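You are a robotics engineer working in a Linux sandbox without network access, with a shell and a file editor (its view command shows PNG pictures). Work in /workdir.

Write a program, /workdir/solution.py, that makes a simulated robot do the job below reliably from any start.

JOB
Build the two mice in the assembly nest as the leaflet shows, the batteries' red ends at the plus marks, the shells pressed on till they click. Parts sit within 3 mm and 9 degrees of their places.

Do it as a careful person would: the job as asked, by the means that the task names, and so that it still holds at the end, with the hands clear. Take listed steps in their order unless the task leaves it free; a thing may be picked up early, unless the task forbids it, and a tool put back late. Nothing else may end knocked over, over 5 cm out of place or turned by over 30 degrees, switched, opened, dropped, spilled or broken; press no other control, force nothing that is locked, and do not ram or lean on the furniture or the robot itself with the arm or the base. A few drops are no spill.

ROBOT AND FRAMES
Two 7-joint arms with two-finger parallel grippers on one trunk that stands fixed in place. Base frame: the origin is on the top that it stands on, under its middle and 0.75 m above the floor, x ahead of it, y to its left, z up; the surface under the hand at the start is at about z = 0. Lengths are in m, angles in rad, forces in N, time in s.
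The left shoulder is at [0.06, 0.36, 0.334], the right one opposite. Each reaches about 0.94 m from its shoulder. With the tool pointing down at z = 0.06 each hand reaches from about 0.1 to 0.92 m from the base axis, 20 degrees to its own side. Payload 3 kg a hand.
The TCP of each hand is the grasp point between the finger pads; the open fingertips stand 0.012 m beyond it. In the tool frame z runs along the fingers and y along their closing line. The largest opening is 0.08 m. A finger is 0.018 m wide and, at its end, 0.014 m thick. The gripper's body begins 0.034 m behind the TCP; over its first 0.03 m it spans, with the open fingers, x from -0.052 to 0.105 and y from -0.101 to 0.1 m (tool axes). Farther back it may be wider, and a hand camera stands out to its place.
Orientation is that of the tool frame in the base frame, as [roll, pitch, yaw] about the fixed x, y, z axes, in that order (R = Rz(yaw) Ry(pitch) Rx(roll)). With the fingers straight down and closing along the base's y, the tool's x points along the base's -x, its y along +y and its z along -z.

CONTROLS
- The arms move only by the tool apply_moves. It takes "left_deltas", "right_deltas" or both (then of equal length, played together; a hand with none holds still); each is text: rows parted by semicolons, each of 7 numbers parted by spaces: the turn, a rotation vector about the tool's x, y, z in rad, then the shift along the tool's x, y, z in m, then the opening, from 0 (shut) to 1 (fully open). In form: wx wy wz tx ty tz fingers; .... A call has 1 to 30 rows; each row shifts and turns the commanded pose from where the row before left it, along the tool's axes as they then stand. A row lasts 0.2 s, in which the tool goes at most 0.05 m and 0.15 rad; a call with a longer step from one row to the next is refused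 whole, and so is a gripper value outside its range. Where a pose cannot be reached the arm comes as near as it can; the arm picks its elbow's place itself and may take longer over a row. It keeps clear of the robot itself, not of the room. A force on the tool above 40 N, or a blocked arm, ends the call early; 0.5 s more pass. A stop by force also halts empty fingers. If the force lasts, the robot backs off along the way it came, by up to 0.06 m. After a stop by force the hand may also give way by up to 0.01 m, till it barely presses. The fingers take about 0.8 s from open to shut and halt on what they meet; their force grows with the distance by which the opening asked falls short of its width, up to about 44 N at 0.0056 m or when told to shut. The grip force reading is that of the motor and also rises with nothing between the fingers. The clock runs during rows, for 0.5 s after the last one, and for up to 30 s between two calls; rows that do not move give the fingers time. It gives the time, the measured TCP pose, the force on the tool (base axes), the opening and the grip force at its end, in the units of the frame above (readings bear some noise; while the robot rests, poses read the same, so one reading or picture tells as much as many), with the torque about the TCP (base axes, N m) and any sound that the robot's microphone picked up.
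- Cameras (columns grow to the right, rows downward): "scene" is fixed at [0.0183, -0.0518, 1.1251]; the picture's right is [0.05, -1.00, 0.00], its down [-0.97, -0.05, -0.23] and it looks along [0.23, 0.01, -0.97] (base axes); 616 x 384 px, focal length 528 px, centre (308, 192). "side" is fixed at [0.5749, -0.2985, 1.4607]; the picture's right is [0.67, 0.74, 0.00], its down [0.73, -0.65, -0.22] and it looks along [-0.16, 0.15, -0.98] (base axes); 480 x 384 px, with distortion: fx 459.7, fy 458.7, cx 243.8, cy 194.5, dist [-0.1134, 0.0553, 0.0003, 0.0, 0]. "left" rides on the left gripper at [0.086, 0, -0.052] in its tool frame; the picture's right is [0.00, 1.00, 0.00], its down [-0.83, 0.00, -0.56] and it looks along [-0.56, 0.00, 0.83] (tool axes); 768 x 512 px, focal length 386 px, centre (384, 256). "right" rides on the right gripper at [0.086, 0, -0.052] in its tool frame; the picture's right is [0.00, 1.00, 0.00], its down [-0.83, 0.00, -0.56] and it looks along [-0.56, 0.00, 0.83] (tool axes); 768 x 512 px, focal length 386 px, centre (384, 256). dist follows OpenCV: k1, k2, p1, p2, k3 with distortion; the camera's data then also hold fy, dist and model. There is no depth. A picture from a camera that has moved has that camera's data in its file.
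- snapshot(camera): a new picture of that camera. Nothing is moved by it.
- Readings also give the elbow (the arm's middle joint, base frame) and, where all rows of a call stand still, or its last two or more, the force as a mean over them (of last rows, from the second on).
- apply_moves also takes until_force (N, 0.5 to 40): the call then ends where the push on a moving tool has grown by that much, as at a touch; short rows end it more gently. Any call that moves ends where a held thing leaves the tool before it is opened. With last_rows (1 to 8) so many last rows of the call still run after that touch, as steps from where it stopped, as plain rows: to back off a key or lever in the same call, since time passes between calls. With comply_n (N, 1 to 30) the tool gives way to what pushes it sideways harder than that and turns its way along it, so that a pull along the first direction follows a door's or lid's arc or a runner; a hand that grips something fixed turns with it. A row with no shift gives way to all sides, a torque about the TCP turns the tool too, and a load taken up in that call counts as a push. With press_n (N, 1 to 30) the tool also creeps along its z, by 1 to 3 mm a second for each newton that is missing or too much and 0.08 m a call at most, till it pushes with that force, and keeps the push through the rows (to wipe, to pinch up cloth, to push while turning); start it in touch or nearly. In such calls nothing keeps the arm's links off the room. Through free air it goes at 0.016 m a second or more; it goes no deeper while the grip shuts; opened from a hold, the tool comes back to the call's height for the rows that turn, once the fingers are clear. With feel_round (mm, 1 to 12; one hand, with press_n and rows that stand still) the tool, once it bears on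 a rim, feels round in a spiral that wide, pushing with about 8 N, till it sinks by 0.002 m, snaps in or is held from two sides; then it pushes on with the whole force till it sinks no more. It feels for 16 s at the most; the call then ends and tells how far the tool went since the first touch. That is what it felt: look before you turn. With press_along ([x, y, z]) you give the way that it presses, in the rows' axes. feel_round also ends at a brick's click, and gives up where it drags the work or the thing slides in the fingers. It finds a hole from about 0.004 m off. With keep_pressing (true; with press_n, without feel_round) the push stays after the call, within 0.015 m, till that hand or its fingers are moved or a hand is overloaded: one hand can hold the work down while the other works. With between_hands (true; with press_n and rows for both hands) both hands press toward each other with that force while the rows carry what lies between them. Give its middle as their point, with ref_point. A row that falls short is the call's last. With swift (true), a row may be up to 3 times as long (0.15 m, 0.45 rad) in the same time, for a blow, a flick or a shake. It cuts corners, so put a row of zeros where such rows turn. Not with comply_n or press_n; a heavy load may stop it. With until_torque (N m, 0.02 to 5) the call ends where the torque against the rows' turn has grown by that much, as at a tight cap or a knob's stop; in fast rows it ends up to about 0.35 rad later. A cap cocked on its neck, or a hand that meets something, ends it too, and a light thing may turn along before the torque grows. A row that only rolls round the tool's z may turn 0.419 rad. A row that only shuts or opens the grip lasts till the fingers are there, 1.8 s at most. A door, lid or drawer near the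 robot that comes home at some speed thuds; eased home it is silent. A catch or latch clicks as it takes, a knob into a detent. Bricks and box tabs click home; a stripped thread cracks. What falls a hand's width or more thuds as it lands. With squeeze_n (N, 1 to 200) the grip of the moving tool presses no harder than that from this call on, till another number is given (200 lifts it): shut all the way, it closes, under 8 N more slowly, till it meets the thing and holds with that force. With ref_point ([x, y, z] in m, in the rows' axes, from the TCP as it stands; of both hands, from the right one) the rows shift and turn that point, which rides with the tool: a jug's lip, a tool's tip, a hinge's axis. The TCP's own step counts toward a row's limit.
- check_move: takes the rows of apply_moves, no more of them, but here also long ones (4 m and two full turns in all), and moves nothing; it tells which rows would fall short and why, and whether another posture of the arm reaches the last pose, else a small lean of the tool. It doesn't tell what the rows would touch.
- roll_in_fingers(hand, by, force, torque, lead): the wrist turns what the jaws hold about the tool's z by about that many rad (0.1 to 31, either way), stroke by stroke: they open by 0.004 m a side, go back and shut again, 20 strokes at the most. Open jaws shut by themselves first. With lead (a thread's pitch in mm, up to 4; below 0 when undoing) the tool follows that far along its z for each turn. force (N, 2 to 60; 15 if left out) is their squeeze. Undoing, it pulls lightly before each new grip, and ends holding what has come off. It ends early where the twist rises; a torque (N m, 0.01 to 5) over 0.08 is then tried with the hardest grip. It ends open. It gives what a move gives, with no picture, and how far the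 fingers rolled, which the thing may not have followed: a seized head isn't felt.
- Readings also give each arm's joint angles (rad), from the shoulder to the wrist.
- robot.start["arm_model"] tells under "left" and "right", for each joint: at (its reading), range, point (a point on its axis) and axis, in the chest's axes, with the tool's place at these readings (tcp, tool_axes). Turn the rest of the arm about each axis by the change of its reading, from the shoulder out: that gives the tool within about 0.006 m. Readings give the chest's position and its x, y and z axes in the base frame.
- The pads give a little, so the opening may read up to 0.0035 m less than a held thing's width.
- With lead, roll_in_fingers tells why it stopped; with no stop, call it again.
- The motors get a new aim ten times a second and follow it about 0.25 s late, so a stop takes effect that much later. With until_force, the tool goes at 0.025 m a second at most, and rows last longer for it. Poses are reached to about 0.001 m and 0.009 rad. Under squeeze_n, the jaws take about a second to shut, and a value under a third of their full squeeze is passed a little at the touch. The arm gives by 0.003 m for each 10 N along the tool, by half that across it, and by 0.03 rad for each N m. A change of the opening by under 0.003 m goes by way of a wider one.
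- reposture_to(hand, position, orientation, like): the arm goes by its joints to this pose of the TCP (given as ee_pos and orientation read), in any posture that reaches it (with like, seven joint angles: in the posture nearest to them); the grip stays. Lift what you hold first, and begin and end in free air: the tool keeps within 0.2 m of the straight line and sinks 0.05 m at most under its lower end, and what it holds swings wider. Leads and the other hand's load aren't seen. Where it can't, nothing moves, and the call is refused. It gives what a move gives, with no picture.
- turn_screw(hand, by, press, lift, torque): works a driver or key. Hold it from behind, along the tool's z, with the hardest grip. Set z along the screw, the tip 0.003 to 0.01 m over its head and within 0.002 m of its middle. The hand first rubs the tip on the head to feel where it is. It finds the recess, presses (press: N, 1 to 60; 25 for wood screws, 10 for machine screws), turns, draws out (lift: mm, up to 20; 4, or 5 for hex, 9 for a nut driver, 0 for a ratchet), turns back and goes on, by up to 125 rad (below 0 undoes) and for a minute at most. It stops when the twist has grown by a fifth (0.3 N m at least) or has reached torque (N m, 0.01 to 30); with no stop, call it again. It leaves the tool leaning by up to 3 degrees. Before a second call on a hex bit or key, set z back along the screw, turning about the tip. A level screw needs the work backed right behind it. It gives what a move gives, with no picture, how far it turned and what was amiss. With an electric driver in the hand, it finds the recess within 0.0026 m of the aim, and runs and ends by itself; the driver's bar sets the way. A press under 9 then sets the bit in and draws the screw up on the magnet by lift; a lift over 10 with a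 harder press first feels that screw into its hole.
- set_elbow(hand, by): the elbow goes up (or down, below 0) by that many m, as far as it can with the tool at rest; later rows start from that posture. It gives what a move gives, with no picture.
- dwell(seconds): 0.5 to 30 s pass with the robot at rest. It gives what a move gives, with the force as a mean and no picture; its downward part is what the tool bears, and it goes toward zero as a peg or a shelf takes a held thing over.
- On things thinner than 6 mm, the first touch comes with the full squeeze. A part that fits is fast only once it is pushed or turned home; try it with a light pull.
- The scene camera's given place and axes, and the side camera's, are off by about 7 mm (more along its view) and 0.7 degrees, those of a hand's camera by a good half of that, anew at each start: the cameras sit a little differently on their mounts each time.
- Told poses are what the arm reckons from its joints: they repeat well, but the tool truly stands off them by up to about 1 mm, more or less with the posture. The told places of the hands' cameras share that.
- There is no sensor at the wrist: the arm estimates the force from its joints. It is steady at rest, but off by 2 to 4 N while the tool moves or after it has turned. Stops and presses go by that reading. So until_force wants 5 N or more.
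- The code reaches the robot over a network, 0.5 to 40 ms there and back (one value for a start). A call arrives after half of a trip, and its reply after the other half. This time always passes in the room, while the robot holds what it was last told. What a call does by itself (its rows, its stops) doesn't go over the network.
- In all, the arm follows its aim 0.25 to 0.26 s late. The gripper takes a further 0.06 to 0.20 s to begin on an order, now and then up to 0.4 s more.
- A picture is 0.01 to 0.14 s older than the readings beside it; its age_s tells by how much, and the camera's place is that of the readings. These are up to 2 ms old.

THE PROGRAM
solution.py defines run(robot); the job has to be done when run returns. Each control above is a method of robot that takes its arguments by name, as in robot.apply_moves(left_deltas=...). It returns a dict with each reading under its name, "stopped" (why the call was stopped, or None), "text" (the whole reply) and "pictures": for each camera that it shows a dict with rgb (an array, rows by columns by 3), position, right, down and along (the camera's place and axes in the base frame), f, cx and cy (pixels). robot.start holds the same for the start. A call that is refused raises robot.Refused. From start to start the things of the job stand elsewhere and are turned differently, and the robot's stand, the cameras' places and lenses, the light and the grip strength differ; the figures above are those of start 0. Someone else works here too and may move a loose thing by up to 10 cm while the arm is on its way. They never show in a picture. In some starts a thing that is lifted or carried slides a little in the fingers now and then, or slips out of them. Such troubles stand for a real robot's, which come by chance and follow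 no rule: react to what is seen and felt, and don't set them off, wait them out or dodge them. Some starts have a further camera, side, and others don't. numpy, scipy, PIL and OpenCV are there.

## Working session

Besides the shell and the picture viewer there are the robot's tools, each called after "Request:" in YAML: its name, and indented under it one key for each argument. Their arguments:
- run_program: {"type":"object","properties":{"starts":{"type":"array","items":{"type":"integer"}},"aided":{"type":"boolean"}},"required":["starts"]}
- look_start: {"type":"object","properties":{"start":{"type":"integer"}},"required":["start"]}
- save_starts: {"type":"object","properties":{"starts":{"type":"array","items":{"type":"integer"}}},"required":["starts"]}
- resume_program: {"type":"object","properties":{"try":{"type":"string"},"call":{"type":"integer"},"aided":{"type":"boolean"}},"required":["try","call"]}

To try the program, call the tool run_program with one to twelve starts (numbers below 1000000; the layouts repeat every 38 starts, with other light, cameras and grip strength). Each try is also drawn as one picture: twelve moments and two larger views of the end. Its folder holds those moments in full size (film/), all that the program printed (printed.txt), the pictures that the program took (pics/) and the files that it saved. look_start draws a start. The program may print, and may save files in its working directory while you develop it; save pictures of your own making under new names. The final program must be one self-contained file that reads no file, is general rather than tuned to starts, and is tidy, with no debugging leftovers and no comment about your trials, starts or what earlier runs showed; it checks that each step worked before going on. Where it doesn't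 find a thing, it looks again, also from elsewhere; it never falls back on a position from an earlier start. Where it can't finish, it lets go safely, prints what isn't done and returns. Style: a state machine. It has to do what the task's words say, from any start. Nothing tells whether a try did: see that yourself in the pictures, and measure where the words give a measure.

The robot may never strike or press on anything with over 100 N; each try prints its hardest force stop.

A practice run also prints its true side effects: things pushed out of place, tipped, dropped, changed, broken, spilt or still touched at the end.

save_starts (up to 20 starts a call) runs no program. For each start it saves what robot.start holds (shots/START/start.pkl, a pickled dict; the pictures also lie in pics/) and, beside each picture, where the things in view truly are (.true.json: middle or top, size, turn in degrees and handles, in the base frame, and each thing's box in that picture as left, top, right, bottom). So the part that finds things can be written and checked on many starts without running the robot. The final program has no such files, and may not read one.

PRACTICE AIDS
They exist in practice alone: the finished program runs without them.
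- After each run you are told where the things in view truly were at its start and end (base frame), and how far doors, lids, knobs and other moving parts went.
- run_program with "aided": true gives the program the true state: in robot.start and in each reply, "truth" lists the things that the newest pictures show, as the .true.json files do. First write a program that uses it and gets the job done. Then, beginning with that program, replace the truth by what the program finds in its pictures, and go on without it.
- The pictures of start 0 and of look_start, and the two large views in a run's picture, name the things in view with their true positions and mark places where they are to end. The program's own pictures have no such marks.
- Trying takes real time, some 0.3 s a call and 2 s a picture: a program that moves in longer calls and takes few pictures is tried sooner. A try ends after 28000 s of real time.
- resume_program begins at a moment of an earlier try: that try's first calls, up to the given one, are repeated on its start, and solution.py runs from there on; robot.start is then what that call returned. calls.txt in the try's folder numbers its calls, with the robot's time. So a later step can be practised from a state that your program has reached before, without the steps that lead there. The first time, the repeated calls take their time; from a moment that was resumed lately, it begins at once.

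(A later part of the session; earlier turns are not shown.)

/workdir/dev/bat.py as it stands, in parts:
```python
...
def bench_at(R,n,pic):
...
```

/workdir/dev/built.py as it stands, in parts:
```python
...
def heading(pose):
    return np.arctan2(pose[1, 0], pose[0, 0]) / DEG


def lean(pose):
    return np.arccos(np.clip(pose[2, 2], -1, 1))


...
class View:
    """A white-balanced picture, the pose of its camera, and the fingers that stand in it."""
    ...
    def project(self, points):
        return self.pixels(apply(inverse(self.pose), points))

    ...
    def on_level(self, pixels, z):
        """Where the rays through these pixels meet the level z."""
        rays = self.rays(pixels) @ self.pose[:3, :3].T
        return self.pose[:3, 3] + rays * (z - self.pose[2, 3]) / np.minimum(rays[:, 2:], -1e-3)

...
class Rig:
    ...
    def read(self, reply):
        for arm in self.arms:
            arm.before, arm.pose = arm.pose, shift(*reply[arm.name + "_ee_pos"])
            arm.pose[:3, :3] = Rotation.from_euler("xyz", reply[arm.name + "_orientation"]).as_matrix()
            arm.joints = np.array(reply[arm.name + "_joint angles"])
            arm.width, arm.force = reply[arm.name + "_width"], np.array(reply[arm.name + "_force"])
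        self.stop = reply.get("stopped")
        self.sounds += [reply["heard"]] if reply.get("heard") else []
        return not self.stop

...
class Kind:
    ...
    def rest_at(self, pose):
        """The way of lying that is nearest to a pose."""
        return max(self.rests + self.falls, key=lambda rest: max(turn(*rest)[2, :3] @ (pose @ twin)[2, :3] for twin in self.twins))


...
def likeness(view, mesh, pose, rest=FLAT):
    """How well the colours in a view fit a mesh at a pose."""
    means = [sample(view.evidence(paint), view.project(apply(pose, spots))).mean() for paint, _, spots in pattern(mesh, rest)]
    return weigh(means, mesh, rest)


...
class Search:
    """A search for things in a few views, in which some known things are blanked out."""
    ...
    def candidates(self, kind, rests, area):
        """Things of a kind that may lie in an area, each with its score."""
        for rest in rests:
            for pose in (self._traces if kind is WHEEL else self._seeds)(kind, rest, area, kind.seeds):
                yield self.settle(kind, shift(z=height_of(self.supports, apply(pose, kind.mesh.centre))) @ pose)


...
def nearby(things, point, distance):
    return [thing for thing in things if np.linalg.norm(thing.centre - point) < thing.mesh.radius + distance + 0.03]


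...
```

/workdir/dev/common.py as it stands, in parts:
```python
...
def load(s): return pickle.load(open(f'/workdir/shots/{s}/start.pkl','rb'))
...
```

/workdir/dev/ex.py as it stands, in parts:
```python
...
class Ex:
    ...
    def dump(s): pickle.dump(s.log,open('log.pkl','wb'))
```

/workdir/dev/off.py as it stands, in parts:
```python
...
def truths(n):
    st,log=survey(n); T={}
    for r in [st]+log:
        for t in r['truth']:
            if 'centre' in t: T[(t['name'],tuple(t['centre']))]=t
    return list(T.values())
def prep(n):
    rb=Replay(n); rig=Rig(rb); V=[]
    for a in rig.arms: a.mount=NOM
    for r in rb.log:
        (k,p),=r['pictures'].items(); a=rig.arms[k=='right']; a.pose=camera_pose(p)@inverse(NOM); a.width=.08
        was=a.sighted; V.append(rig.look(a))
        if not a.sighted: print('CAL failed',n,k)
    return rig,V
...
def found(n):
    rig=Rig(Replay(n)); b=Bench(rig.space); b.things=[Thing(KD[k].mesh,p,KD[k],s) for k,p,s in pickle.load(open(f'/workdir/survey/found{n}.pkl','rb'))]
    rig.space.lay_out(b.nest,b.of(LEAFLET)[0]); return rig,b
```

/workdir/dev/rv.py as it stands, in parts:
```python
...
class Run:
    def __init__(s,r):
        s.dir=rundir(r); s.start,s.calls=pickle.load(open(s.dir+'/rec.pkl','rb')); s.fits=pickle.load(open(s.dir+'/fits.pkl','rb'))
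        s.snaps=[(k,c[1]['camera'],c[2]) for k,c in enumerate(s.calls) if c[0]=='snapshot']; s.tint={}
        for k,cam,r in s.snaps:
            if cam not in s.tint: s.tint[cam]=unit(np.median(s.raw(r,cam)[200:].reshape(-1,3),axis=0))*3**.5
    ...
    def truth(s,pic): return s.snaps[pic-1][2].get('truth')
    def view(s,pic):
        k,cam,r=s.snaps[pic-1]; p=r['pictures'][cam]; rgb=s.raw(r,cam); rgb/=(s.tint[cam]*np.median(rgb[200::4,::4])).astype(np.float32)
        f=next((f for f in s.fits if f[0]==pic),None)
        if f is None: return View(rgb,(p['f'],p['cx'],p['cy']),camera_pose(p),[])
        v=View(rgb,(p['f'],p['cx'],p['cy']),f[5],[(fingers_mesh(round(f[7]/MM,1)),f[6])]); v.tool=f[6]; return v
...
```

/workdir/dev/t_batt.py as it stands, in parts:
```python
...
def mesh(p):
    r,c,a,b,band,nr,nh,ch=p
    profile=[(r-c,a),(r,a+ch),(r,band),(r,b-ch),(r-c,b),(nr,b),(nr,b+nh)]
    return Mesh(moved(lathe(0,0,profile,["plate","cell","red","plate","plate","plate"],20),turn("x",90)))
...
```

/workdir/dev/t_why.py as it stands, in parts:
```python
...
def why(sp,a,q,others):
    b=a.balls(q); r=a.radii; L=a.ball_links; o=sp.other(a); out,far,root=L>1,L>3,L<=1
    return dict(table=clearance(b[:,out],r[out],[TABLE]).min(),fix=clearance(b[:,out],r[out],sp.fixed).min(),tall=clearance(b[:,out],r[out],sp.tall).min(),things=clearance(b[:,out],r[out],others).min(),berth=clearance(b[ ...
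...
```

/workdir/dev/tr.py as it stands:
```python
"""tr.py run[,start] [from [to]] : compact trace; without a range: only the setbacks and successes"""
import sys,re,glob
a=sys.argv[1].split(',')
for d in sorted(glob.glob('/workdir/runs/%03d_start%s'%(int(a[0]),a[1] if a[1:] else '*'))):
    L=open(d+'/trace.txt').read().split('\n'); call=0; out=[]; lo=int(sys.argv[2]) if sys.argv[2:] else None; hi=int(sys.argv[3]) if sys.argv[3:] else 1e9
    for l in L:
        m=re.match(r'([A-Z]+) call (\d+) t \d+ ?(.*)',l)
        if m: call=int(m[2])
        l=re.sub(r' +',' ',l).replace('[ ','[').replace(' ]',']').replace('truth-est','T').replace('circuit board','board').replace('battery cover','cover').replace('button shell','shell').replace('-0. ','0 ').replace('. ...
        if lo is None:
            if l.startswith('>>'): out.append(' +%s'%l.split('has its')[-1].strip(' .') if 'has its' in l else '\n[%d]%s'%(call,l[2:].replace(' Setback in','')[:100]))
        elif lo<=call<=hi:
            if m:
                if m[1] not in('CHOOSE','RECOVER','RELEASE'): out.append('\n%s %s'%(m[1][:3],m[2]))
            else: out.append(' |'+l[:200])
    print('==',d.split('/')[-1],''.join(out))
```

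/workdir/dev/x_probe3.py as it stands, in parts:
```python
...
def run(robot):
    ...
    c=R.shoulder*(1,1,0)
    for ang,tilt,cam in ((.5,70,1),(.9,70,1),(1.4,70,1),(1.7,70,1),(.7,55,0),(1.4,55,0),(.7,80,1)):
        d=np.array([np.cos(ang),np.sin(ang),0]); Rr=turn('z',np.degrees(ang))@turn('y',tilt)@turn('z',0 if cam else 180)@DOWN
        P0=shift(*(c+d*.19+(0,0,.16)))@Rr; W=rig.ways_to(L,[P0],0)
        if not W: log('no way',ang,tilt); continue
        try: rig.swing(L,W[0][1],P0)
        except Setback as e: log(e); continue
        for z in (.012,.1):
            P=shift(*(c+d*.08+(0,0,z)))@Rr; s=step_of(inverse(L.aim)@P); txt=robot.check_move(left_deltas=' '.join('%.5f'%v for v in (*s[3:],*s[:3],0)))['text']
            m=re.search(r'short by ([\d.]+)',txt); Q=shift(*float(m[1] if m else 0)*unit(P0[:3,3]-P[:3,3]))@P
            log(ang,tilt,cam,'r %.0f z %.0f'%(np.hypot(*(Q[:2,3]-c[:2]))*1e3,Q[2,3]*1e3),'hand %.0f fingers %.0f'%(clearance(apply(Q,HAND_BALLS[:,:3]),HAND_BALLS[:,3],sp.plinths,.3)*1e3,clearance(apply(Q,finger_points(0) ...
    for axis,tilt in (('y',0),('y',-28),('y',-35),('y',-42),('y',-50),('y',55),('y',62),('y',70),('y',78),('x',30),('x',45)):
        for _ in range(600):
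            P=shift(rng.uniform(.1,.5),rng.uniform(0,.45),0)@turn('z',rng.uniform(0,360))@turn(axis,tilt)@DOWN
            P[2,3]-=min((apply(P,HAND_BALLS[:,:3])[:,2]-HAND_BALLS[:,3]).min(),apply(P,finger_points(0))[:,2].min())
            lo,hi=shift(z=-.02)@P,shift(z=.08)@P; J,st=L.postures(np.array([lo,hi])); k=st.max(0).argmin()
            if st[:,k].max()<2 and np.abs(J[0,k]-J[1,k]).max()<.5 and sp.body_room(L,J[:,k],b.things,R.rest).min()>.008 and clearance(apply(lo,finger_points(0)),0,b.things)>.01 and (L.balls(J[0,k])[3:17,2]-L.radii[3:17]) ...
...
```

View /workdir/v/rv.png

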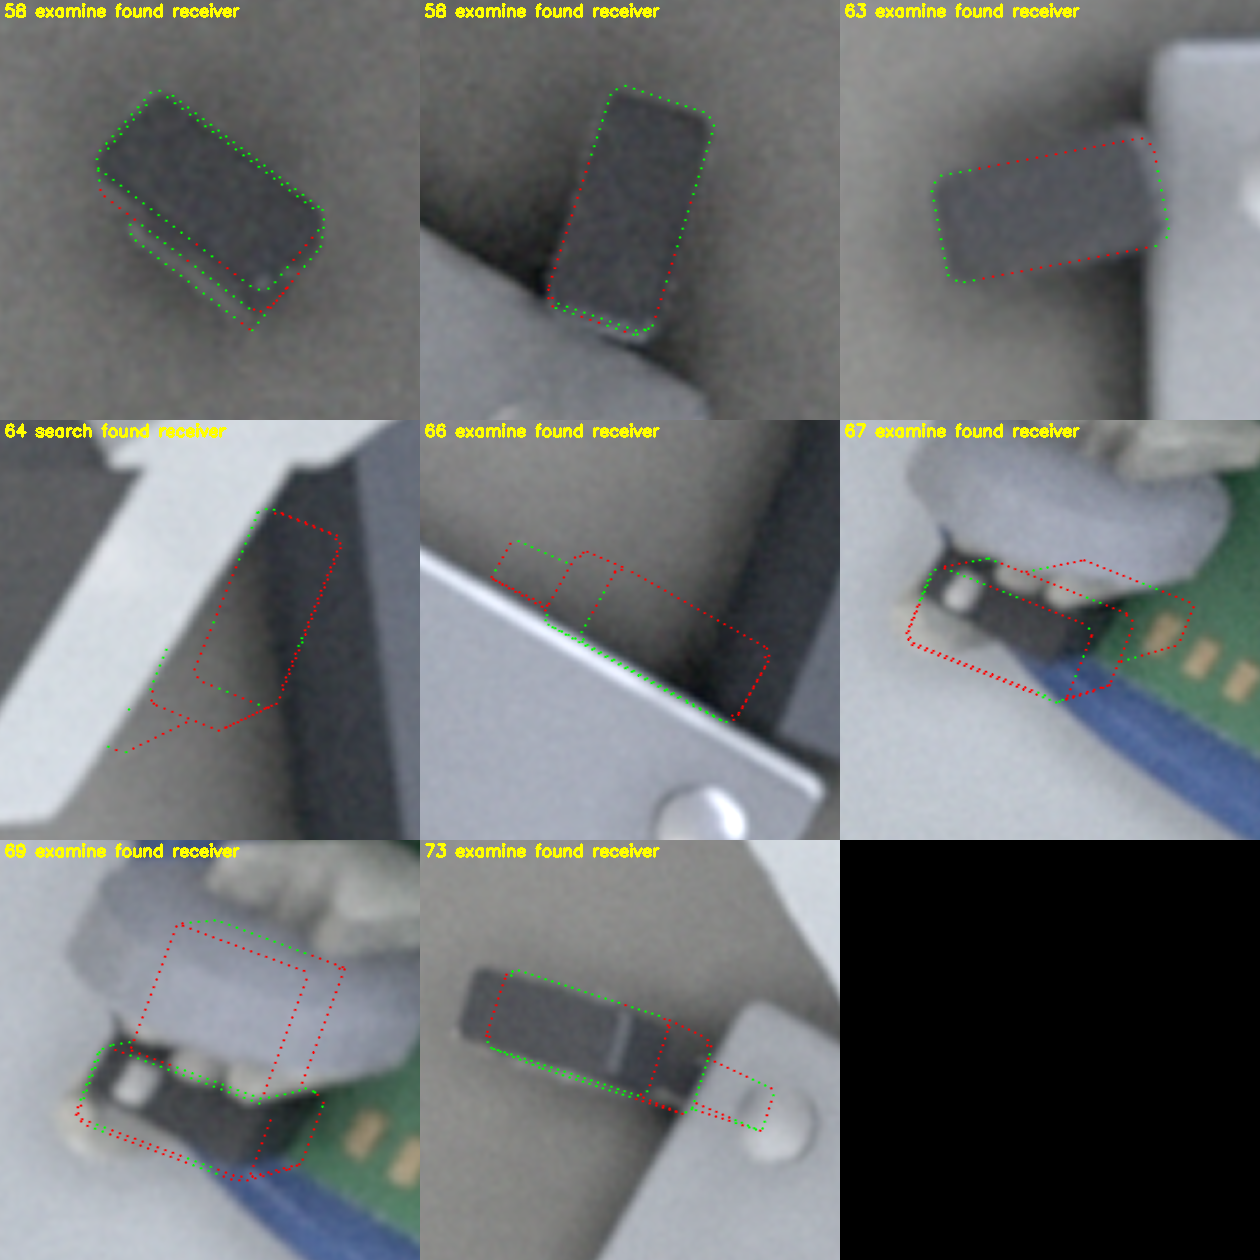

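```bash
cd /workdir/dev; cat src/c_vision.py; grep -n "def receiver_mesh" -A8 src/b_models.py; cat off.py | head -60
```

```text
# ---------------------------------------------------------------- pictures and model fitting

TONES = np.array([(0.3, 0.59, 0.11), (-0.36, -0.7, 1.06), (0.9, -0.76, -0.14)], np.float32)  # brightness, two hues
SHADOW = 0.78   # the table's brightness close to a thing
GLOSS = 0.8     # how much of its hue a surface loses when seen at a grazing angle
UNSURE = 0.3    # a step in tone smaller than this may show either way round
HALO = 0.4      # by so many pixels blur and shadows may swell or shrink an outline
FAINT = 0.16    # the least step in tone that makes an edge
BEARINGS = np.array([turn("z", angle)[:2, 0] for angle in range(0, 180, 18)])


def tone(rgb):
    """Brightness and hue, each in units of its usual scatter."""
    tones = rgb @ TONES.T
    light, hue = tones[..., :1], tones[..., 1:]
    hue = hue / (np.hypot(hue[..., :1], hue[..., 1:]) + 0.5 * (light + 0.2))
    return np.concatenate([np.log(light + 0.1) / 0.3, hue / 0.17], axis=-1)


class View:
    """A white-balanced picture, the pose of its camera, and the fingers that stand in it."""

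    def __init__(self, rgb, lens, pose, fingers):
        self.rgb, self.pose, self.fingers = rgb, pose, fingers
        self.focal, self.middle = lens[0], np.array(lens[1:]) - 0.5
        self._evidence = {}

    def evidence(self, paint):
        """For each pixel, the chance that it shows this paint rather than a clearly different one."""
        if paint not in self._evidence:
            tones = tone(PAINT_COLOURS)
            rivals = [0] + [k for k in map(PAINT_NAMES.index, ("black", "white", "blue")) if np.linalg.norm(tones[k] - tones[paint]) > 1.3]
            self._evidence[paint] = self._nearness(paint) / (sum(map(self._nearness, [paint] + rivals)) + 0.03)
        return self._evidence[paint]

    def _tones(self):
        return cv2.split(tone(self.rgb))

    def _nearness(self, paint):
        spread = 1 + sum((plane - float(value)) ** 2 for plane, value in zip(self._tones, tone(PAINT_COLOURS[paint]))) / 4
        return 1 / (spread * spread * spread)

    def grain(self):
        """For each of the BEARINGS and each pixel, how much plainer an edge close by runs across that bearing than across the others."""
        planes = 0
        for plane, blur in zip(self._tones, (0.8, 1.3)):
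            sharp = cv2.GaussianBlur(plane, (0, 0), blur) - cv2.GaussianBlur(plane, (0, 0), 3 * blur)
            right, down = cv2.Sobel(sharp, -1, 1, 0), cv2.Sobel(sharp, -1, 0, 1)
            steepness = right ** 2 + down ** 2 + 1e-9
            plain = steepness / (steepness + 20 * np.median(steepness))
            planes = np.maximum(planes, [plain * ((right * x + down * y) ** 2 / steepness) ** 6 for x, y in BEARINGS.tolist()])
        planes = np.array([cv2.dilate(plane, np.ones((3, 3))) for plane in planes])
        return planes - planes.mean(0)

    def covered(self, scene):
        """The pixels that these meshes cover, and the picture's border."""
        mask = np.pad(np.zeros(np.array(self.rgb.shape[:2]) - 2, np.uint8), 1, constant_values=1)
        for mesh, pose in scene:
            for points in mesh.solids:
                local = apply(inverse(self.pose) @ pose, points)
                if local[:, 2].max() > 0.02:
                    local[:, 2] = np.maximum(local[:, 2], 0.02)
                    cv2.fillConvexPoly(mask, cv2.convexHull(self.pixels(local).round().astype(np.int32)), 1)
        return cv2.dilate(mask, np.ones((3, 3))) > 0

    def pixels(self, local):
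        return self.middle + self.focal * local[..., :2] / np.maximum(local[..., 2:], 1e-3)

    def project(self, points):
        return self.pixels(apply(inverse(self.pose), points))

    def inside(self, pixels, border=3):
        limit = np.array(self.rgb.shape[1::-1]) - 1 - border
        return ((pixels > border) & (pixels < limit)).all(-1)

    def rays(self, pixels):
        return np.c_[(pixels - self.middle) / self.focal, np.ones(len(pixels))]

    def on_level(self, pixels, z):
        """Where the rays through these pixels meet the level z."""
        rays = self.rays(pixels) @ self.pose[:3, :3].T
        return self.pose[:3, 3] + rays * (z - self.pose[2, 3]) / np.minimum(rays[:, 2:], -1e-3)

    def cast(self, pixels, scene):
        """Depth, shaded colour, paint and scene index of what each pixel should show (index -1: the table)."""
        count = len(pixels)
        depth, owner = np.full(count, np.inf), np.full(count, -1)
        colour, paint = np.full((count, 3), SHADOW), np.zeros(count, int)
        u, v = pixels.astype(np.float32).T
        rays = self.rays(pixels)
        for index, (mesh, pose) in enumerate(scene):
            relative = inverse(self.pose) @ pose
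            local = apply(relative, mesh.points)
            normals = mesh.normals @ relative[:3, :3].T
            offset = (normals * local[mesh.faces[:, 0]]).sum(1)
            corners = self.pixels(local)[mesh.faces]
            low, high = corners.min(1).astype(np.float32), corners.max(1).astype(np.float32)
            faces = np.flatnonzero((offset < 0) & (local[mesh.faces, 2].min(1) > 0.01)
                                   & (high > pixels.min(0, initial=1e9)).all(1) & (low < pixels.max(0, initial=-1e9)).all(1))
            if not len(faces):
                continue
            low, high = low[faces], high[faces]
            near = np.flatnonzero(((pixels > low.min(0)) & (pixels < high.max(0))).all(1))
            nu, nv = u[near, None], v[near, None]
            ray, face = np.nonzero((nu >= low[:, 0]) & (nu <= high[:, 0]) & (nv >= low[:, 1]) & (nv <= high[:, 1]))
            ray, face = near[ray], faces[face]
            spokes = corners[face] - pixels[ray, None]
            ahead = np.roll(spokes, -1, axis=1)
            hit = (spokes[..., 0] * ahead[..., 1] <= spokes[..., 1] * ahead[..., 0]).all(1)
            ray, face = ray[hit], face[hit]
            z = offset[face] / np.minimum((normals[face] * rays[ray]).sum(1), -1e-9)
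            order = np.argsort(-z)
            order = order[z[order] < depth[ray[order]]]
            ray, face = ray[order], face[order]
            depth[ray], owner[ray], paint[ray] = z[order], index, mesh.paint[face]
            shaded = PAINT_COLOURS[mesh.paint[face]] * (0.66 + 0.34 * mesh.normals[face] @ pose[2, :3])[:, None]
            sheen = GLOSS * (1 + dot(normals[face], unit(rays[ray])))[:, None] ** 3     # at a grazing angle it mirrors the table
            colour[ray] = shaded + sheen * (shaded.mean(1, keepdims=True) - shaded)
        return depth, colour, paint, owner


def sample(image, pixels):
    """Bilinear samples at an array of pixels of any shape."""
    flat = pixels.reshape(-1, 2).astype(np.float32)
    grid = np.pad(flat, ((0, 512 - len(flat) % 512), (0, 0))).reshape(-1, 512, 2)
    values = cv2.remap(image, grid, None, cv2.INTER_LINEAR, borderMode=cv2.BORDER_REPLICATE)
    return values.reshape(-1, *image.shape[2:])[:len(flat)].reshape(pixels.shape[:-1] + image.shape[2:])


def contrast(a, b):
    """The step in brightness and hue from colour a to colour b, in proportion to their brightness."""
    return (b - a) @ TONES.T / ((a + b) @ TONES[:1].T / 2 + 0.2)


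class Edges:
    """Points on a mesh's visible edges, and how well the picture shows each edge at offsets across it."""

    def __init__(self, view, mesh, pose, others, reach):
        relative = inverse(view.pose) @ pose
        local = apply(relative, mesh.points)
        facing = dot(mesh.normals @ relative[:3, :3].T, local[mesh.faces[:, 0]]) < 0
        one, other = facing[mesh.flanks]
        edges = mesh.edges[((one != other) | (mesh.crease & one)) & (local[mesh.edges, 2].min(1) > 0.01)]
        span = np.diff(view.pixels(local)[edges], axis=1)[:, 0]
        length = np.linalg.norm(span, axis=1)
        ends = np.cumsum(length)
        spacing = max(1.5, length.sum() / 900)
        along = np.arange(spacing / 2, length.sum(), spacing)
        which = np.searchsorted(ends, along)
        share = 1 - (ends[which] - along) / length[which]
        spots = (local[edges[which]] * np.c_[1 - share, share][..., None]).sum(1)
        inside = view.inside(view.pixels(spots))
        spots, across = spots[inside], unit(span[which[inside]][:, ::-1] * (1, -1))
        keep, step, doubt, outward = self._expect(view, spots, across, [(mesh, pose)] + others)
        spots, across, step, self.outward = spots[keep], across[keep], step[keep], outward[keep]
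        self.pixels, self.points, self.across = view.pixels(spots), apply(view.pose, spots), across
        self.worth = np.minimum(np.linalg.norm(step, axis=1), 0.5) * spacing
        flat = across * view.focal / spots[:, 2:]
        self.slopes = np.c_[flat, -dot(flat, spots[:, :2]) / spots[:, 2]] @ view.pose[:3, :3].T  # pixels across per metre
        self.offsets, self.strength = self._scan(view, across, step, doubt[keep], reach)

    @staticmethod
    def _expect(view, spots, across, scene):
        """Which spots are in sight, the step in tone across each, and how much a reversed step should count, and the way out of the mesh."""
        probes = view.pixels(spots) + np.array([0, -0.9, 0.9])[:, None, None] * across
        depth, colour, paint, owner = (values.reshape(3, len(spots), *values.shape[1:])
                                       for values in view.cast(probes.reshape(-1, 2), scene))
        step, doubt = contrast(colour[1], colour[2]), np.where(paint[1] == paint[2], 0.6, 0.15)
        doubt[np.linalg.norm(step, axis=1) < UNSURE] = 0.8
        faint = np.linalg.norm(step, axis=1) < FAINT
        step[faint], doubt[faint] = (FAINT, 0, 0), 1
        outline = (owner[1] != owner[2]) | (np.abs(np.minimum(depth[1], 9) - np.minimum(depth[2], 9)) > 3 * MM)
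        own = (owner[1:] == 0) & (paint[1:] > 0)
        return (depth[0] > spots[:, 2] - 0.4 * MM) & own.any(0) & (outline | ~faint), step, doubt, 1.0 * own[0] - own[1]

    def _scan(self, view, across, step, doubt, reach):
        """Cameras blur hue more than brightness, so steps in hue are taken over a longer stretch."""
        offsets = np.arange(-reach - 3, reach + 3.1, 0.5)
        lines = self.pixels[:, None] + offsets[:, None] * across[:, None]
        sideways = 0.7 * across[:, None, ::-1] * (1, -1)
        profile = (sample(view.rgb, lines + sideways) + sample(view.rgb, lines - sideways)) / 2 @ TONES.T
        at = {k: profile[:, 5 + k:len(offsets) - 5 + k] for k in range(-5, 6)}
        seen = (at[5] + at[3] - at[-3] - at[-5]) * 0.55
        seen[..., 0] = (at[2] + at[1] - at[-1] - at[-2])[..., 0] * 0.6
        score = dot(seen, unit(step)[:, None])
        trust = np.where(score > 0, 1, doubt[:, None]) * np.abs(score / (np.linalg.norm(seen, axis=-1) + 1e-6)) ** 3
        before, here, after = np.abs([score[:, :-2], score[:, 1:-1], score[:, 2:]])
        peak = (here > before) & (here >= after)
        size = here / (at[0][:, 1:-1, 0] + 0.2) / (0.45 * np.linalg.norm(step, axis=1)[:, None])
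        return (offsets[6:-6] + peak * 0.25 * (before - after) / np.minimum(before + after - 2 * here, -1e-9),
                peak * trust[:, 1:-1] * np.minimum(size, 1) ** 2)


def nearest_edges(offsets, strength, moved_by, width):
    """For edge points moved by so many pixels: the way to the best edge in the picture, and its weight."""
    errors = offsets - moved_by[:, None]
    weights = strength / (1 + (errors / width) ** 2) ** 2
    best = np.arange(len(errors)), weights.argmax(1)
    return errors[best], weights[best]


def best_step(rows, strength, worth, stiffness, drift, reach):
    """The step that lays most edge points on edges, out of many random ones; rows turn a step into pixels."""
    width = max(reach / 5, 0.8)
    shifts = np.arange(-int(4 * width), int(4 * width) + 1)
    soft = ndimage.grey_dilation(np.log(strength + 1e-6), structure=-np.log(1 + (shifts[None] / 2 / width) ** 2), mode="nearest")
    soft = np.pad(np.exp(soft) * worth[:, None] * width / 8, ((0, 0), (1, 1))).astype(np.float32)
    scatter = np.linalg.cholesky(np.linalg.inv(np.diag(stiffness) + rows.T @ rows / len(rows) / (reach / 2.5) ** 2)).T
    random, best = np.random.default_rng(0), np.zeros((1, 7))
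    for scale in (1, 0.5, 0.3, 0.15):
        steps = np.vstack([best, random.choice(best, 40 * reach) + scale * random.normal(size=(40 * reach, 7)) @ scatter])
        cells = np.clip((steps @ rows.T + reach) * 2 + 1.5, 0, soft.shape[1] - 1).astype(int)
        gain = soft[np.arange(len(rows)), cells].sum(1) - (steps + drift) ** 2 @ stiffness / 2
        best = steps[np.argsort(-gain)[:10]]
    return best[0]


def fit(mesh, pose, views, others, slack, reaches=(8, 3, 2), axes=np.eye(3), home=None):
    """Move a mesh until its edges lie on those in the views; gives its pose and the share of its edges that show.

    slack holds the expected errors of home (the given pose by default): three shifts in mm and three turns
    in degrees about the mesh's middle, along the axes. Each round looks so many pixels to either side.
    """
    home = pose if home is None else home
    stiffness = 1 / np.r_[np.array(slack) * np.repeat([MM, DEG], 3), HALO] ** 2
    for reach in reaches:
        found = [Edges(view, mesh, pose, others + view.fingers, reach) for view in views]
        points, slopes, outward, worth, offsets, strength = (np.concatenate([getattr(edges, name) for edges in found]) for name in (
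            "points", "slopes", "outward", "worth", "offsets", "strength"))
        if len(points) < 10:
            return pose, 0.0
        centre = apply(pose, mesh.centre)
        rows = np.c_[slopes @ axes, np.cross(points - centre, slopes) @ axes, outward]
        drift = np.r_[(centre - apply(home, mesh.centre)) @ axes, step_of(pose @ inverse(home))[3:] @ axes, 0]
        step = best_step(rows, strength, worth, stiffness, drift, reach) if reach > 2 else np.zeros(7)
        for width in np.array([2, 1.4, 1, 1]) * max(reach / 5, 0.8):
            errors, weights = nearest_edges(offsets, strength, rows @ step, width)
            weights *= worth / 4 / width
            normal = np.diag(stiffness) + rows.T @ (rows * weights[:, None])
            step = step + np.linalg.solve(normal, rows.T @ (weights * errors) - stiffness * (drift + step))
        pose = about(centre, pose_of((step[:6].reshape(2, 3) @ axes.T).ravel())) @ pose
    return pose, nearest_edges(offsets, strength, rows @ step, 2.0)[1] @ worth / worth.sum()
61:def receiver_mesh():
62-    def ring(inset, z):
63-        x, y = 3.76 - inset, 7.8 - inset
64-        half = np.array([(x, 0.7 - y), (x, y - 0.7), (x - 0.7, y), (0.7 - x, y)])
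65-        return level(np.vstack([half, -half]), z)
66-    cap = loft([ring(0.5, 11.4), ring(0, 12), ring(0, 17.6), ring(0.5, 18.2)], "black")
67-    return Mesh(cap + box(0, 0, 4.4, 11.9, 0, 11.4, "steel"))
68-
69-
"""offline access to surveys"""
import mods,pickle,os,cv2,time,sys,numpy as np
S=mods.load_src(os.environ.get('UPTO','z')); globals().update({k:v for k,v in S.__dict__.items() if not k.startswith('__')})
from common import tile,label,load,survey,save
from dbg import d6,draw,TN,bind
bind(S)
np.set_printoptions(suppress=True,linewidth=200,precision=2)
class Replay:
    Refused=KeyError
    def __init__(s,n): s.start,s.log=survey(n); s.k=0
    def snapshot(s,camera): s.k+=1; return s.log[s.k-1]
NOM=np.eye(4); NOM[:3,:3]=Rotation.from_matrix(np.array([[0,-.828,-.5607],[1,0,0],[0,-.5607,.828]])).as_matrix(); NOM[:3,3]=[.086,0,-.052]
def truths(n):
    st,log=survey(n); T={}
    for r in [st]+log:
        for t in r['truth']:
            if 'centre' in t: T[(t['name'],tuple(t['centre']))]=t
    return list(T.values())
def prep(n):
    rb=Replay(n); rig=Rig(rb); V=[]
    for a in rig.arms: a.mount=NOM
    for r in rb.log:
        (k,p),=r['pictures'].items(); a=rig.arms[k=='right']; a.pose=camera_pose(p)@inverse(NOM); a.width=.08
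        was=a.sighted; V.append(rig.look(a))
        if not a.sighted: print('CAL failed',n,k)
    return rig,V
KD={k.name:k for tier in SEARCH_ORDER for k in tier}
def found(n):
    rig=Rig(Replay(n)); b=Bench(rig.space); b.things=[Thing(KD[k].mesh,p,KD[k],s) for k,p,s in pickle.load(open(f'/workdir/survey/found{n}.pkl','rb'))]
    rig.space.lay_out(b.nest,b.of(LEAFLET)[0]); return rig,b
```

```bash
cd /workdir/dev; cat both.sh; cat > g_rx.py <<'E'
"""gather receiver candidates (true and false) from recorded runs -> rx/RUN.pkl"""
from bat import *
os.makedirs('rx',exist_ok=True)
def crop(v,c,h=48):
    p=np.clip(v.project(c[None])[0].astype(int)-h,0,[768-2*h,512-2*h])
    w=View(v.rgb[p[1]:p[1]+2*h,p[0]:p[0]+2*h].copy(),(v.focal,*(v.middle+.5-p)),v.pose,v.fingers); return w
def labelled(t,T):
    for u in T:
        if 'receiver' in u['name'] and 'centre' in u:
            d=np.linalg.norm(u['centre']-t.centre)
            if d<.016:
                up=lean(t.pose)/DEG
                ok=d<.004 and abs(up-u['tilt'])<20 and (u['tilt']>20 or abs((heading(t.pose)-90-u.get('turn_deg',u.get('turn',0))+90)%180-90)<15)
                return (1 if ok else -1),u
    return 0,None
def gather(b,v,T,upset,tag,out):
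    mice=list(b.mice.values()); supports=b.of(NEST,HOLDER)+mice if upset else []
    known=[t for t in b.space.stands+b.things+mice if t not in supports and t.kind is not RECEIVER]
    s=Search([v],known,supports); mid=v.on_level(v.middle[None],0)[0][:2]; r=min(.85*np.linalg.norm(v.pose[:3,3]-(*mid,0)),.45)
    area=np.clip(b.area(RECEIVER),mid-r,mid+r)
    if (area[1]-area[0]).min()<.02: return
    for t in s.candidates(RECEIVER,RECEIVER.rests+(RECEIVER.falls if upset else ()),area):
        if t.score>.7:
            l,u=labelled(t,T)
            out.append(dict(tag=tag,upset=upset,pose=t.pose,score=t.score,like=likeness(v,t.mesh,t.pose,RECEIVER.rest_at(t.pose)),label=l,view=crop(v,t.centre),
                            others=[(o.mesh.drawing,o.pose,o.kind.name if o.kind else None,o in supports) for o in nearby(s.others,t.centre,.012)],true=u))
if __name__=='__main__':
  for d in sys.argv[1:]:
    out=[]
    if d.isdigit():
        n=int(d); rig,V=prep(n); _,b=found(n); T=truths(n); name='s%d'%n
        for k,v in enumerate(V): gather(b,v,T,False,(name,k),out)
    else:
        R=Run(d); n=int(d.split('start')[1]); name=os.path.basename(d)
        pics=sorted({f[0] for f in R.fits if f[1].split()[0] in('examine','search')})
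        withrx=sorted({f[0] for f in R.fits if f[1].split()[0] in('examine','search') and f[2]=='receiver'})
        rs=np.random.default_rng(0); pick=set(rs.permutation(pics)[:2])|set(rs.permutation(withrx)[:12 if len(withrx)>15 else 4])
        for k,pic in enumerate(sorted(pick)):
            pic=int(pic); rig,b=bench_at(R,n,pic); v=R.view(pic)
            gather(b,v,R.truth(pic) or [],True,(name,pic),out)
    for o in out: o['view']=(o['view'].rgb.astype(np.float16),o['view'].focal,o['view'].middle,o['view'].pose,[(f.drawing,p) for f,p in o['view'].fingers])
    pickle.dump(out,open('rx/%s.pkl'%name,'wb')); print(name,len(out),Counter(o['label'] for o in out),flush=True)
E
python - <<'E'
import sys; sys.argv=['x']
from rv import *
R=Run('30,61'); print([t for t in R.truth(63) if 'receiver' in t['name']])
E
time python g_rx.py /workdir/runs/030_start54 23
```

```text
#!/bin/bash
# usage: both.sh script args... : runs halves in parallel
export OMP_NUM_THREADS=1 OPENBLAS_NUM_THREADS=1; s=$1; shift; A=("$@"); h=$(( (${#A[@]}+1)/2 ))
python $s "${A[@]:0:$h}" > /tmp/a.txt 2>&1 & python $s "${A[@]:$h}" > /tmp/b.txt 2>&1; wait; cat /tmp/a.txt /tmp/b.txt
[{'name': 'small receiver', 'centre': [0.453, -0.063, 0.009], 'size': [0.016, 0.008, 0.018], 'yaw': -166.0, 'tilt': 0, 'foot_top_z': [0.0, 0.019]}, {'name': 'small receiver', 'centre': [0.331, 0.096, 0.037], 'size': [0.016, 0.008, 0.018], 'yaw': 89.0, 'tilt': 0, 'foot_top_z': [0.028, 0.047]}]
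030_start54 69 Counter({0: 36, -1: 32, 1: 1})
s23 77 Counter({-1: 41, 0: 32, 1: 4})
real	0m37.100s
user	0m38.514s
sys	0m1.328s
```

```bash
cd /workdir/dev; sed -i "s/u.get('turn_deg',u.get('turn',0))/u['yaw']/" g_rx.py; A=$(python - <<'E'
import glob,random
a=sorted(glob.glob('/workdir/runs/02[6-9]_start*')+glob.glob('/workdir/runs/030_start*'))+[str(i) for i in range(38)]
random.seed(1); random.shuffle(a); print(' '.join(a))
E
); time ./both.sh g_rx.py $A | tail -3
```

```text
Still running in the background as job /tmp/bash_jobs.1000/cf46191cf4ea (pid 11159).
```

```bash
cd /workdir/dev; python tr.py 30,60 20 170 | cut -c1-230 | head -40; python tr.py 30,73 50 160 | cut -c1-230 | grep -i "blue base\|PLA" | head -24
```

```text
== 030_start60 
EXA 24 | found holder 0.93; board 1.32; wheel 0.96; battery 1.62 pic 8
PLA 29 | pick left grip 0 cost 0.0 total 6.1 gap 12 [319.9 -45.8 13.1] [] [1.5 0.3 -0.5 2.3 0 0.6 -1] T [0.1 -0.2 -0.1] tilt 12/12
GRA 29 | refit board [0.3 0.3 -0.2 0.6 0.4 0.1] 0.54 pic 9 T [0.1 0.1 0.2] tilt 12/12
INS 36 | grip [-0.3 -0.1 -0.5] [0.5 0.2 -0.3] moved 0.8 score 0.55 w 14.1 pic 10 T [0.6 0.4 0.2] tilt 13/12 | put None cost 0.4 [394.7 -213.9 21.7] [1 0.7 0 1.8 0 0.7 -1.3]
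ALI 37 | call 39 apply_moves stopped in row 3 (left hand): the held thing left the tool; the commanded pose is now the measured one None |>> Setback in ALIGN: the left arm was stopped: stopped in row 3 (left hand): the held thing 
SEA 40 | found board 1.42; battery 1.60 pic 11
EXA 44 | found white cover 1.49; white base 1.47; white shell 1.38; receiver 1.60 pic 12
PLA 51 | pick right grip 0 cost 0.0 total 0.9 gap 12 [330.2 263.4 7.9] ['white'] [1.2 0.7 0 1.7 0 0.7 1.8] T [-1.2 -0.4 0.1] tilt 0/0
GRA 51 | refit white base [0 -0.6 0 0 -0.3 0.1] 0.82 pic 13 T [-0.8 0.1 0] tilt 0/0
INS 60 | grip [0.3 -0.2 0.2] [0.2 -0.1 0.1] moved 0.5 score 0.56 w 55.9 pic 14 T [-0.5 -0.2 0.3] tilt 0/0 | put white cost 0.2 [310.4 146.5 32.8] [1.1 0.4 0 2.2 0 0.5 1.1]
ALI 61 | grip [0 0 0] [0.1 0.1 0] moved 0.1 score 0.48 w 55.9 pic 15 T [0 -0.1 0.9] tilt 0/0 | refit nest [0.9 -1.7 0.3 -0.4 -0.1 0.1] 0.75 pic 15 
LOW 64 | lowered [-0.6 0.6 -0.2 -0.1 -0.1 0.4] F [-0.3 0.8 -0.7] []
CHE 68 | refit nest [0.3 -0.2 -0.1 0.1 -0.1 0.1] 0.76 pic 16  | refit white base [0.4 0.7 0.2 0.1 -0.3 -0.1] 0.65 pic 16 T [-0.1 -0.4 0] tilt 0/0 |>> The white mouse has its white base.
EXA 72 | found blue base 1.55 pic 17
PLA 78 | pick left grip 0 cost 0.0 total 1.9 gap 12 [225 -394 8.1] ['blue'] [1.2 1.1 0.2 1 -0.2 1 -2.2] T [0 0 -0.1] tilt 0/0
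GRA 78 | REFUSED reposture_to left [229 -397 85] it found no way there; nothing moved | refit blue base [0.1 -0.3 0.2 0.1 -0.1 -0.1] 0.70 pic 18 T [0 -0.3 -0.3] tilt 0/0 |>> Setback in GRASP: the fingers stopped 4 mm above the blu
EXA 87 | found blue base 1.45 pic 19
PLA 93 | pick left grip 0 cost 0.0 total 4.0 gap 12 [225.4 -393.8 7.9] ['blue'] [1.2 1.1 0.2 1.1 -0.2 1 -2.2] T [-0.4 -0.2 0.1] tilt 0/0
GRA 93 | REFUSED reposture_to left [230 -396 85] it found no way there; nothing moved | refit blue base [0.4 0.2 0.3 0.1 -0.3 -0.1] 0.71 pic 20 T [0 -0.2 -0.2] tilt 0/0 |>> Setback in GRASP: the fingers stopped 6 mm above the blue
EXA 105 | found blue base 1.47 pic 21
PLA 111 | pick left grip 0 cost 0.0 total 5.9 gap 12 [225.6 -393.6 7.9] ['blue'] [1.2 1.1 0.2 1.1 -0.2 1 -2.2] T [-0.6 -0.4 0.1] tilt 0/0
GRA 111 | REFUSED reposture_to left [230 -396 85] it found no way there; nothing moved | refit blue base [0.5 0.6 0.4 0.1 -0.2 0] 0.70 pic 22 T [0 -0.1 -0.3] tilt 0/0 |>> Setback in GRASP: the fingers stopped 7 mm above the blue b
EXA 123 | found blue base 1.47 pic 23
PLA 129 | pick left grip 20 cost 0.4 total 6.4 gap 12 [225.5 -393.7 8.1] ['blue'] [1 1.1 0.6 1.1 -0.6 1.1 -2.1] T [-0.5 -0.3 -0.1] tilt 0/0
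GRA 129 | REFUSED reposture_to left [219 -389 85] it found no way there; nothing moved |>> Setback in GRASP: the left arm was stopped: it fell short
EXA 136 | found blue base 1.47 pic 24
PLA 142 | pick right grip 19 cost 1.6 total 8.9 gap 12 [225.4 -393.6 8] ['blue'] [-0.9 0.1 0.5 2.8 0.1 1.1 0.1] T [-0.4 -0.4 0] tilt 0/0
GRA 142 | refit blue base [0 0.4 -0.1 0 0 -0] 0.77 pic 25 T [-0.2 -0.1 0.1] tilt 0/0
INS 150 | grip [0.2 0 0.2] [-0.3 -0.1 -0.1] moved 0.4 score 0.54 w 55.9 pic 26 T [0.1 -0.2 0.7] tilt 0/0 | put None cost 3.3 [560.1 -179.7 14.9] [-0.5 0.6 0.7 2.3 1 0.6 0.7]
ALI 151 | grip [-1.4 -0.1 0.8] [-0.1 3.2 -0.7] moved 4.7 score 0.55 w 55.9 pic 27 T [0.4 0.6 0.7] tilt 4/3 |>> Setback in ALIGN: the blue base has shifted in the fingers
INS 157 | grip [-0.2 0 0.2] [-0.1 0.5 -0.1] moved 0.8 score 0.46 w 55.9 pic 28 T [0.1 0 0.8] tilt 4/4 | put None cost 1.7 [560.3 -178.8 17.4] [-0.4 0.5 0.6 2.3 1 0.6 0.8]
ALI 158 | grip [0 0 0] [0 0 -0.2] moved 0.2 score 0.58 w 55.9 pic 29 T [0.2 0.1 0.7] tilt 0/0
LOW 161 | lowered [-1 0.3 -0.3 0 0.1 -0.3] F [0.3 -0.4 -0.8] []
EXA 166 | found blue base 1.36 pic 30
PLA 170 | pick right grip 0 cost 0.0 total 0.3 gap 12 [563 -171.2 8] ['blue'] [0.3 0.4 0 2.3 0 0.5 -1.2] T [-1 0.2 0] tilt 0/0
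GRA 170 | refit blue base [0.5 0.8 0.3 0.3 -0.1 -0.1] 0.54 pic 31 T [-0.2 -0.3 -0.3] tilt 0/0
EXA 50 | found blue base 1.57 pic 14
PLA 55 | pick left grip 10 cost 0.0 total 2.1 gap 12 [249.1 -415.2 8] ['blue'] [1.2 1.2 0.3 0.8 -0.3 1.1 -2.5] T [-0.1 0.2 0] tilt 0/0
GRA 55 | REFUSED reposture_to left [246 -411 85] it found no way there; nothing moved | refit blue base [-0.4 -0.4 0.2 0 0.3 0] 0.72 pic 15 T [0.4 0.2 -0.1] tilt 0/0 |>> Setback in GRASP: the fingers stopped 10 mm above the blue b
PLA 71 | pick right grip 0 cost 0.0 total 1.9 gap 12 [138.5 134.7 7.9] ['white'] [0.6 0.5 0.7 2.3 -0.6 0.5 -2.2] T [-0.5 0.3 0.1] tilt 0/0
EXA 99 | found blue base 1.55 pic 23
PLA 103 | pick left grip 10 cost 0.0 total 2.2 gap 12 [248.2 -415.5 8] ['blue'] [1.2 1.2 0.3 0.8 -0.3 1.2 -2.5] T [0.8 0.5 -0] tilt 0/0
GRA 103 | REFUSED reposture_to left [245 -412 85] it found no way there; nothing moved | refit blue base [0.2 0.4 0.1 0 0.1 -0] 0.72 pic 24 T [0.4 0.4 -0.1] tilt 0/0 |>> Setback in GRASP: the fingers stopped 9 mm above the blue ba
EXA 115 | found blue base 1.54 pic 25
PLA 122 | pick left grip 10 cost 0.0 total 4.1 gap 12 [248.4 -415.2 8] ['blue'] [1.2 1.2 0.3 0.8 -0.3 1.2 -2.5] T [0.6 0.2 0] tilt 0/0
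GRA 122 | REFUSED reposture_to left [245 -411 85] it found no way there; nothing moved | refit blue base [0.1 0.2 0 0 0.2 -0.1] 0.72 pic 26 T [0.4 0.2 -0] tilt 0/0 |>> Setback in GRASP: the fingers stopped 9 mm above the blue base
EXA 134 | found blue base 1.53 pic 27
PLA 142 | pick left grip 10 cost 0.0 total 6.1 gap 12 [248.3 -415.3 8] ['blue'] [1.2 1.2 0.3 0.8 -0.3 1.2 -2.5] T [0.7 0.3 -0] tilt 0/0
GRA 142 | REFUSED reposture_to left [245 -412 85] it found no way there; nothing moved | refit blue base [0.1 0.3 0.2 0 0.2 -0.1] 0.71 pic 28 T [0.5 0.3 -0.2] tilt 0/0 |>> Setback in GRASP: the fingers stopped 9 mm above the blue 
EXA 154 | found blue base 1.54 pic 29
```

```bash
cd /workdir/dev; cat > e2.py <<'E'
from rv import *
import re
from t_why import why
for d in sorted(glob.glob('/workdir/runs/02[6-9]_start*')+glob.glob('/workdir/runs/030_start*')):
    start,calls=pickle.load(open(d+'/rec.pkl','rb')); rig=None
    for k,(name,kw,r) in enumerate(calls,1):
        if isinstance(r,dict) and 'text' in r:
            l=[l for l in r['text'].split('\n') if 'out of reach' in l]
            if l:
                if rig is None: rig,b=found(int(d.split('start')[1])%38)
                a='left' if 'left_deltas' in kw else 'right'; arm=rig.arms[a=='right']; q=np.array(r[a+'_joint angles'])
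                w=why(rig.space,arm,q[None],[])
                print(d[-11:],k,a[0],(np.array(r[a+'_ee_pos'])*1e3).round(),q.round(2),re.sub(r'.*?\(row \d+: ','',l[0])[:80],{x:round(float(v)*1e3) for x,v in w.items() if v<.024})
E
python e2.py
```

```text
026_start21 257 l [ 185. -289.   99.] [ 0.36  1.11  1.12  2.09  0.64 -0.26  1.32] the arm would meet the robot's body; short by 0.018 m and 0.017 rad) {'berth': 15, 'other': 23}
026_start21 269 l [ 198. -288.  111.] [1.04 0.61 0.34 1.9  2.48 0.28 0.2 ] the arm would meet the robot's body; short by 0.014 m and 0.035 rad) {'berth': 19}
026_start21 279 r [ 196. -307.  101.] [-0.47  0.26  1.08  2.83 -0.48  1.34  0.08] the arm would meet the robot's body; short by 0.008 m and 0.035 rad) {}
026_start21 291 l [ 176. -281.   60.] [ 0.37  1.23  1.11  2.09  0.59 -0.33  1.3 ] the arm would meet the robot's body; short by 0.017 m and 0.0 rad) {'fix': 22, 'berth': 12}
026_start21 302 r [ 173. -294.   95.] [-0.33  0.21  1.    2.86 -0.35  1.26  0.11] the arm would meet the robot's body; short by 0.004 m and 0.07 rad) {'berth': 22}
026_start21 326 l [ 190. -279.  101.] [0.96 0.64 0.44 1.88 2.52 0.18 0.14] the arm would meet the robot's body; short by 0.023 m and 0.035 rad) {'berth': 20, 'other': 17}
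026_start21 334 r [ 173. -293.   96.] [-0.33  0.21  1.    2.86 -0.35  1.26  0.1 ] the arm would meet the robot's body; short by 0.003 m and 0.052 rad) {'berth': 22}
026_start32 629 l [ 128. -223.   89.] [ 0.3   0.99  1.01  2.06 -0.    0.61  1.4 ] the arm would meet the robot's body; short by 0.004 m and 0.052 rad) {'berth': 17}
026_start32 633 l [ 128. -223.   89.] [0.31 0.97 1.   2.06 0.01 0.6  1.4 ] the arm would meet the robot's body; short by 0.004 m and 0.052 rad) {'berth': 16, 'other': 23}
026_start32 637 l [ 126. -224.   90.] [0.32 0.97 1.   2.06 0.02 0.61 1.39] the arm would meet the robot's body; short by 0.004 m and 0.052 rad) {'berth': 14, 'other': 22}
026_start32 641 l [ 127. -224.   90.] [0.32 0.97 1.   2.06 0.04 0.6  1.39] the arm would meet the robot's body; short by 0.004 m and 0.052 rad) {'berth': 16, 'other': 24}
026_start32 655 l [ 140. -230.   95.] [0.42 0.88 0.89 1.98 0.27 0.73 1.12] the arm would meet the robot's body; short by 0.018 m and 0.035 rad) {'berth': 22}
026_start32 668 l [ 138. -229.   90.] [0.35 0.96 0.96 1.99 0.12 0.7  1.22] the arm would meet the robot's body; short by 0.015 m and 0.035 rad) {'berth': 22}
026_start32 684 l [ 135. -226.   89.] [0.43 0.88 0.88 1.99 0.26 0.73 1.13] the arm would meet the robot's body; short by 0.011 m and 0.035 rad) {'berth': 20}
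026_start32 703 l [ 136. -226.   88.] [0.44 0.88 0.87 1.98 0.31 0.75 1.09] the arm would meet the robot's body; short by 0.012 m and 0.017 rad) {'berth': 22}
026_start34 369 l [198. 108.  84.] [-0.92 -0.49  2.81  2.87  1.63 -0.52 -2.75] the arm would meet the robot's body; short by 0.015 m and 0.052 rad) {'berth': -2, 'self': 20}
026_start34 370 l [198. 108.  84.] [-0.92 -0.49  2.81  2.87  1.63 -0.52 -2.75] the arm would meet the robot's body; short by 0.006 m and 0.0 rad) {'berth': -2, 'self': 19}
028_start24 232 r [-196.   70.  807.] [-0.58 -1.31  0.01  0.88  1.28  2.1   0.53] the arm would meet the robot's body; short by 0.02 m and 0.017 rad) {}
028_start30 342 r [ 87. 240. 115.] [ 0.82  0.56  0.73  2.28  0.56 -0.02 -1.23] the arm would meet the robot's body; short by 0.022 m and 0.035 rad) {'berth': 3, 'other': 11}
029_start68 342 r [ 47. 230.  47.] [ 0.89  0.77  0.75  2.24  0.67 -0.2  -1.44] the arm would meet the robot's body; short by 0.004 m and 0.0 rad) {'fix': 9, 'berth': 8, 'other': 19}
030_start60 82 l [ 232. -396.   89.] [ 0.77  1.53  1.4   0.98 -1.44  1.44 -1.9 ] the arm would meet the other arm; short by 0.005 m and 0.052 rad) {'berth': 22}
030_start60 100 l [ 238. -393.   92.] [ 0.79  1.38  1.15  1.01 -1.18  1.33 -1.94] the arm would meet the other arm; short by 0.01 m and 0.035 rad) {}
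030_start60 118 l [ 237. -394.   92.] [ 0.8   1.4   1.18  0.99 -1.21  1.35 -1.95] the arm would meet the other arm; short by 0.01 m and 0.035 rad) {}
030_start60 136 l [ 234. -385.   96.] [ 0.72  1.47  1.33  1.08 -1.38  1.42 -1.87] the arm would meet the other arm; short by 0.019 m and 0.052 rad) {'berth': 21}
030_start73 63 l [ 245. -411.   23.] [ 1.01  1.52  0.98  0.66 -1.05  1.27 -2.41] the arm would meet the other arm; short by 0.003 m and 0.0 rad) {}
030_start73 114 l [ 246. -411.   22.] [ 1.    1.54  1.03  0.64 -1.1   1.29 -2.41] the arm would meet the other arm; short by 0.004 m and 0.0 rad) {}
030_start73 133 l [ 245. -411.   23.] [ 1.    1.52  1.01  0.66 -1.08  1.28 -2.41] the arm would meet the other arm; short by 0.004 m and 0.0 rad) {}
030_start73 153 l [ 245. -411.   23.] [ 1.    1.53  1.02  0.65 -1.09  1.28 -2.41] the arm would meet the other arm; short by 0.004 m and 0.0 rad) {}
```

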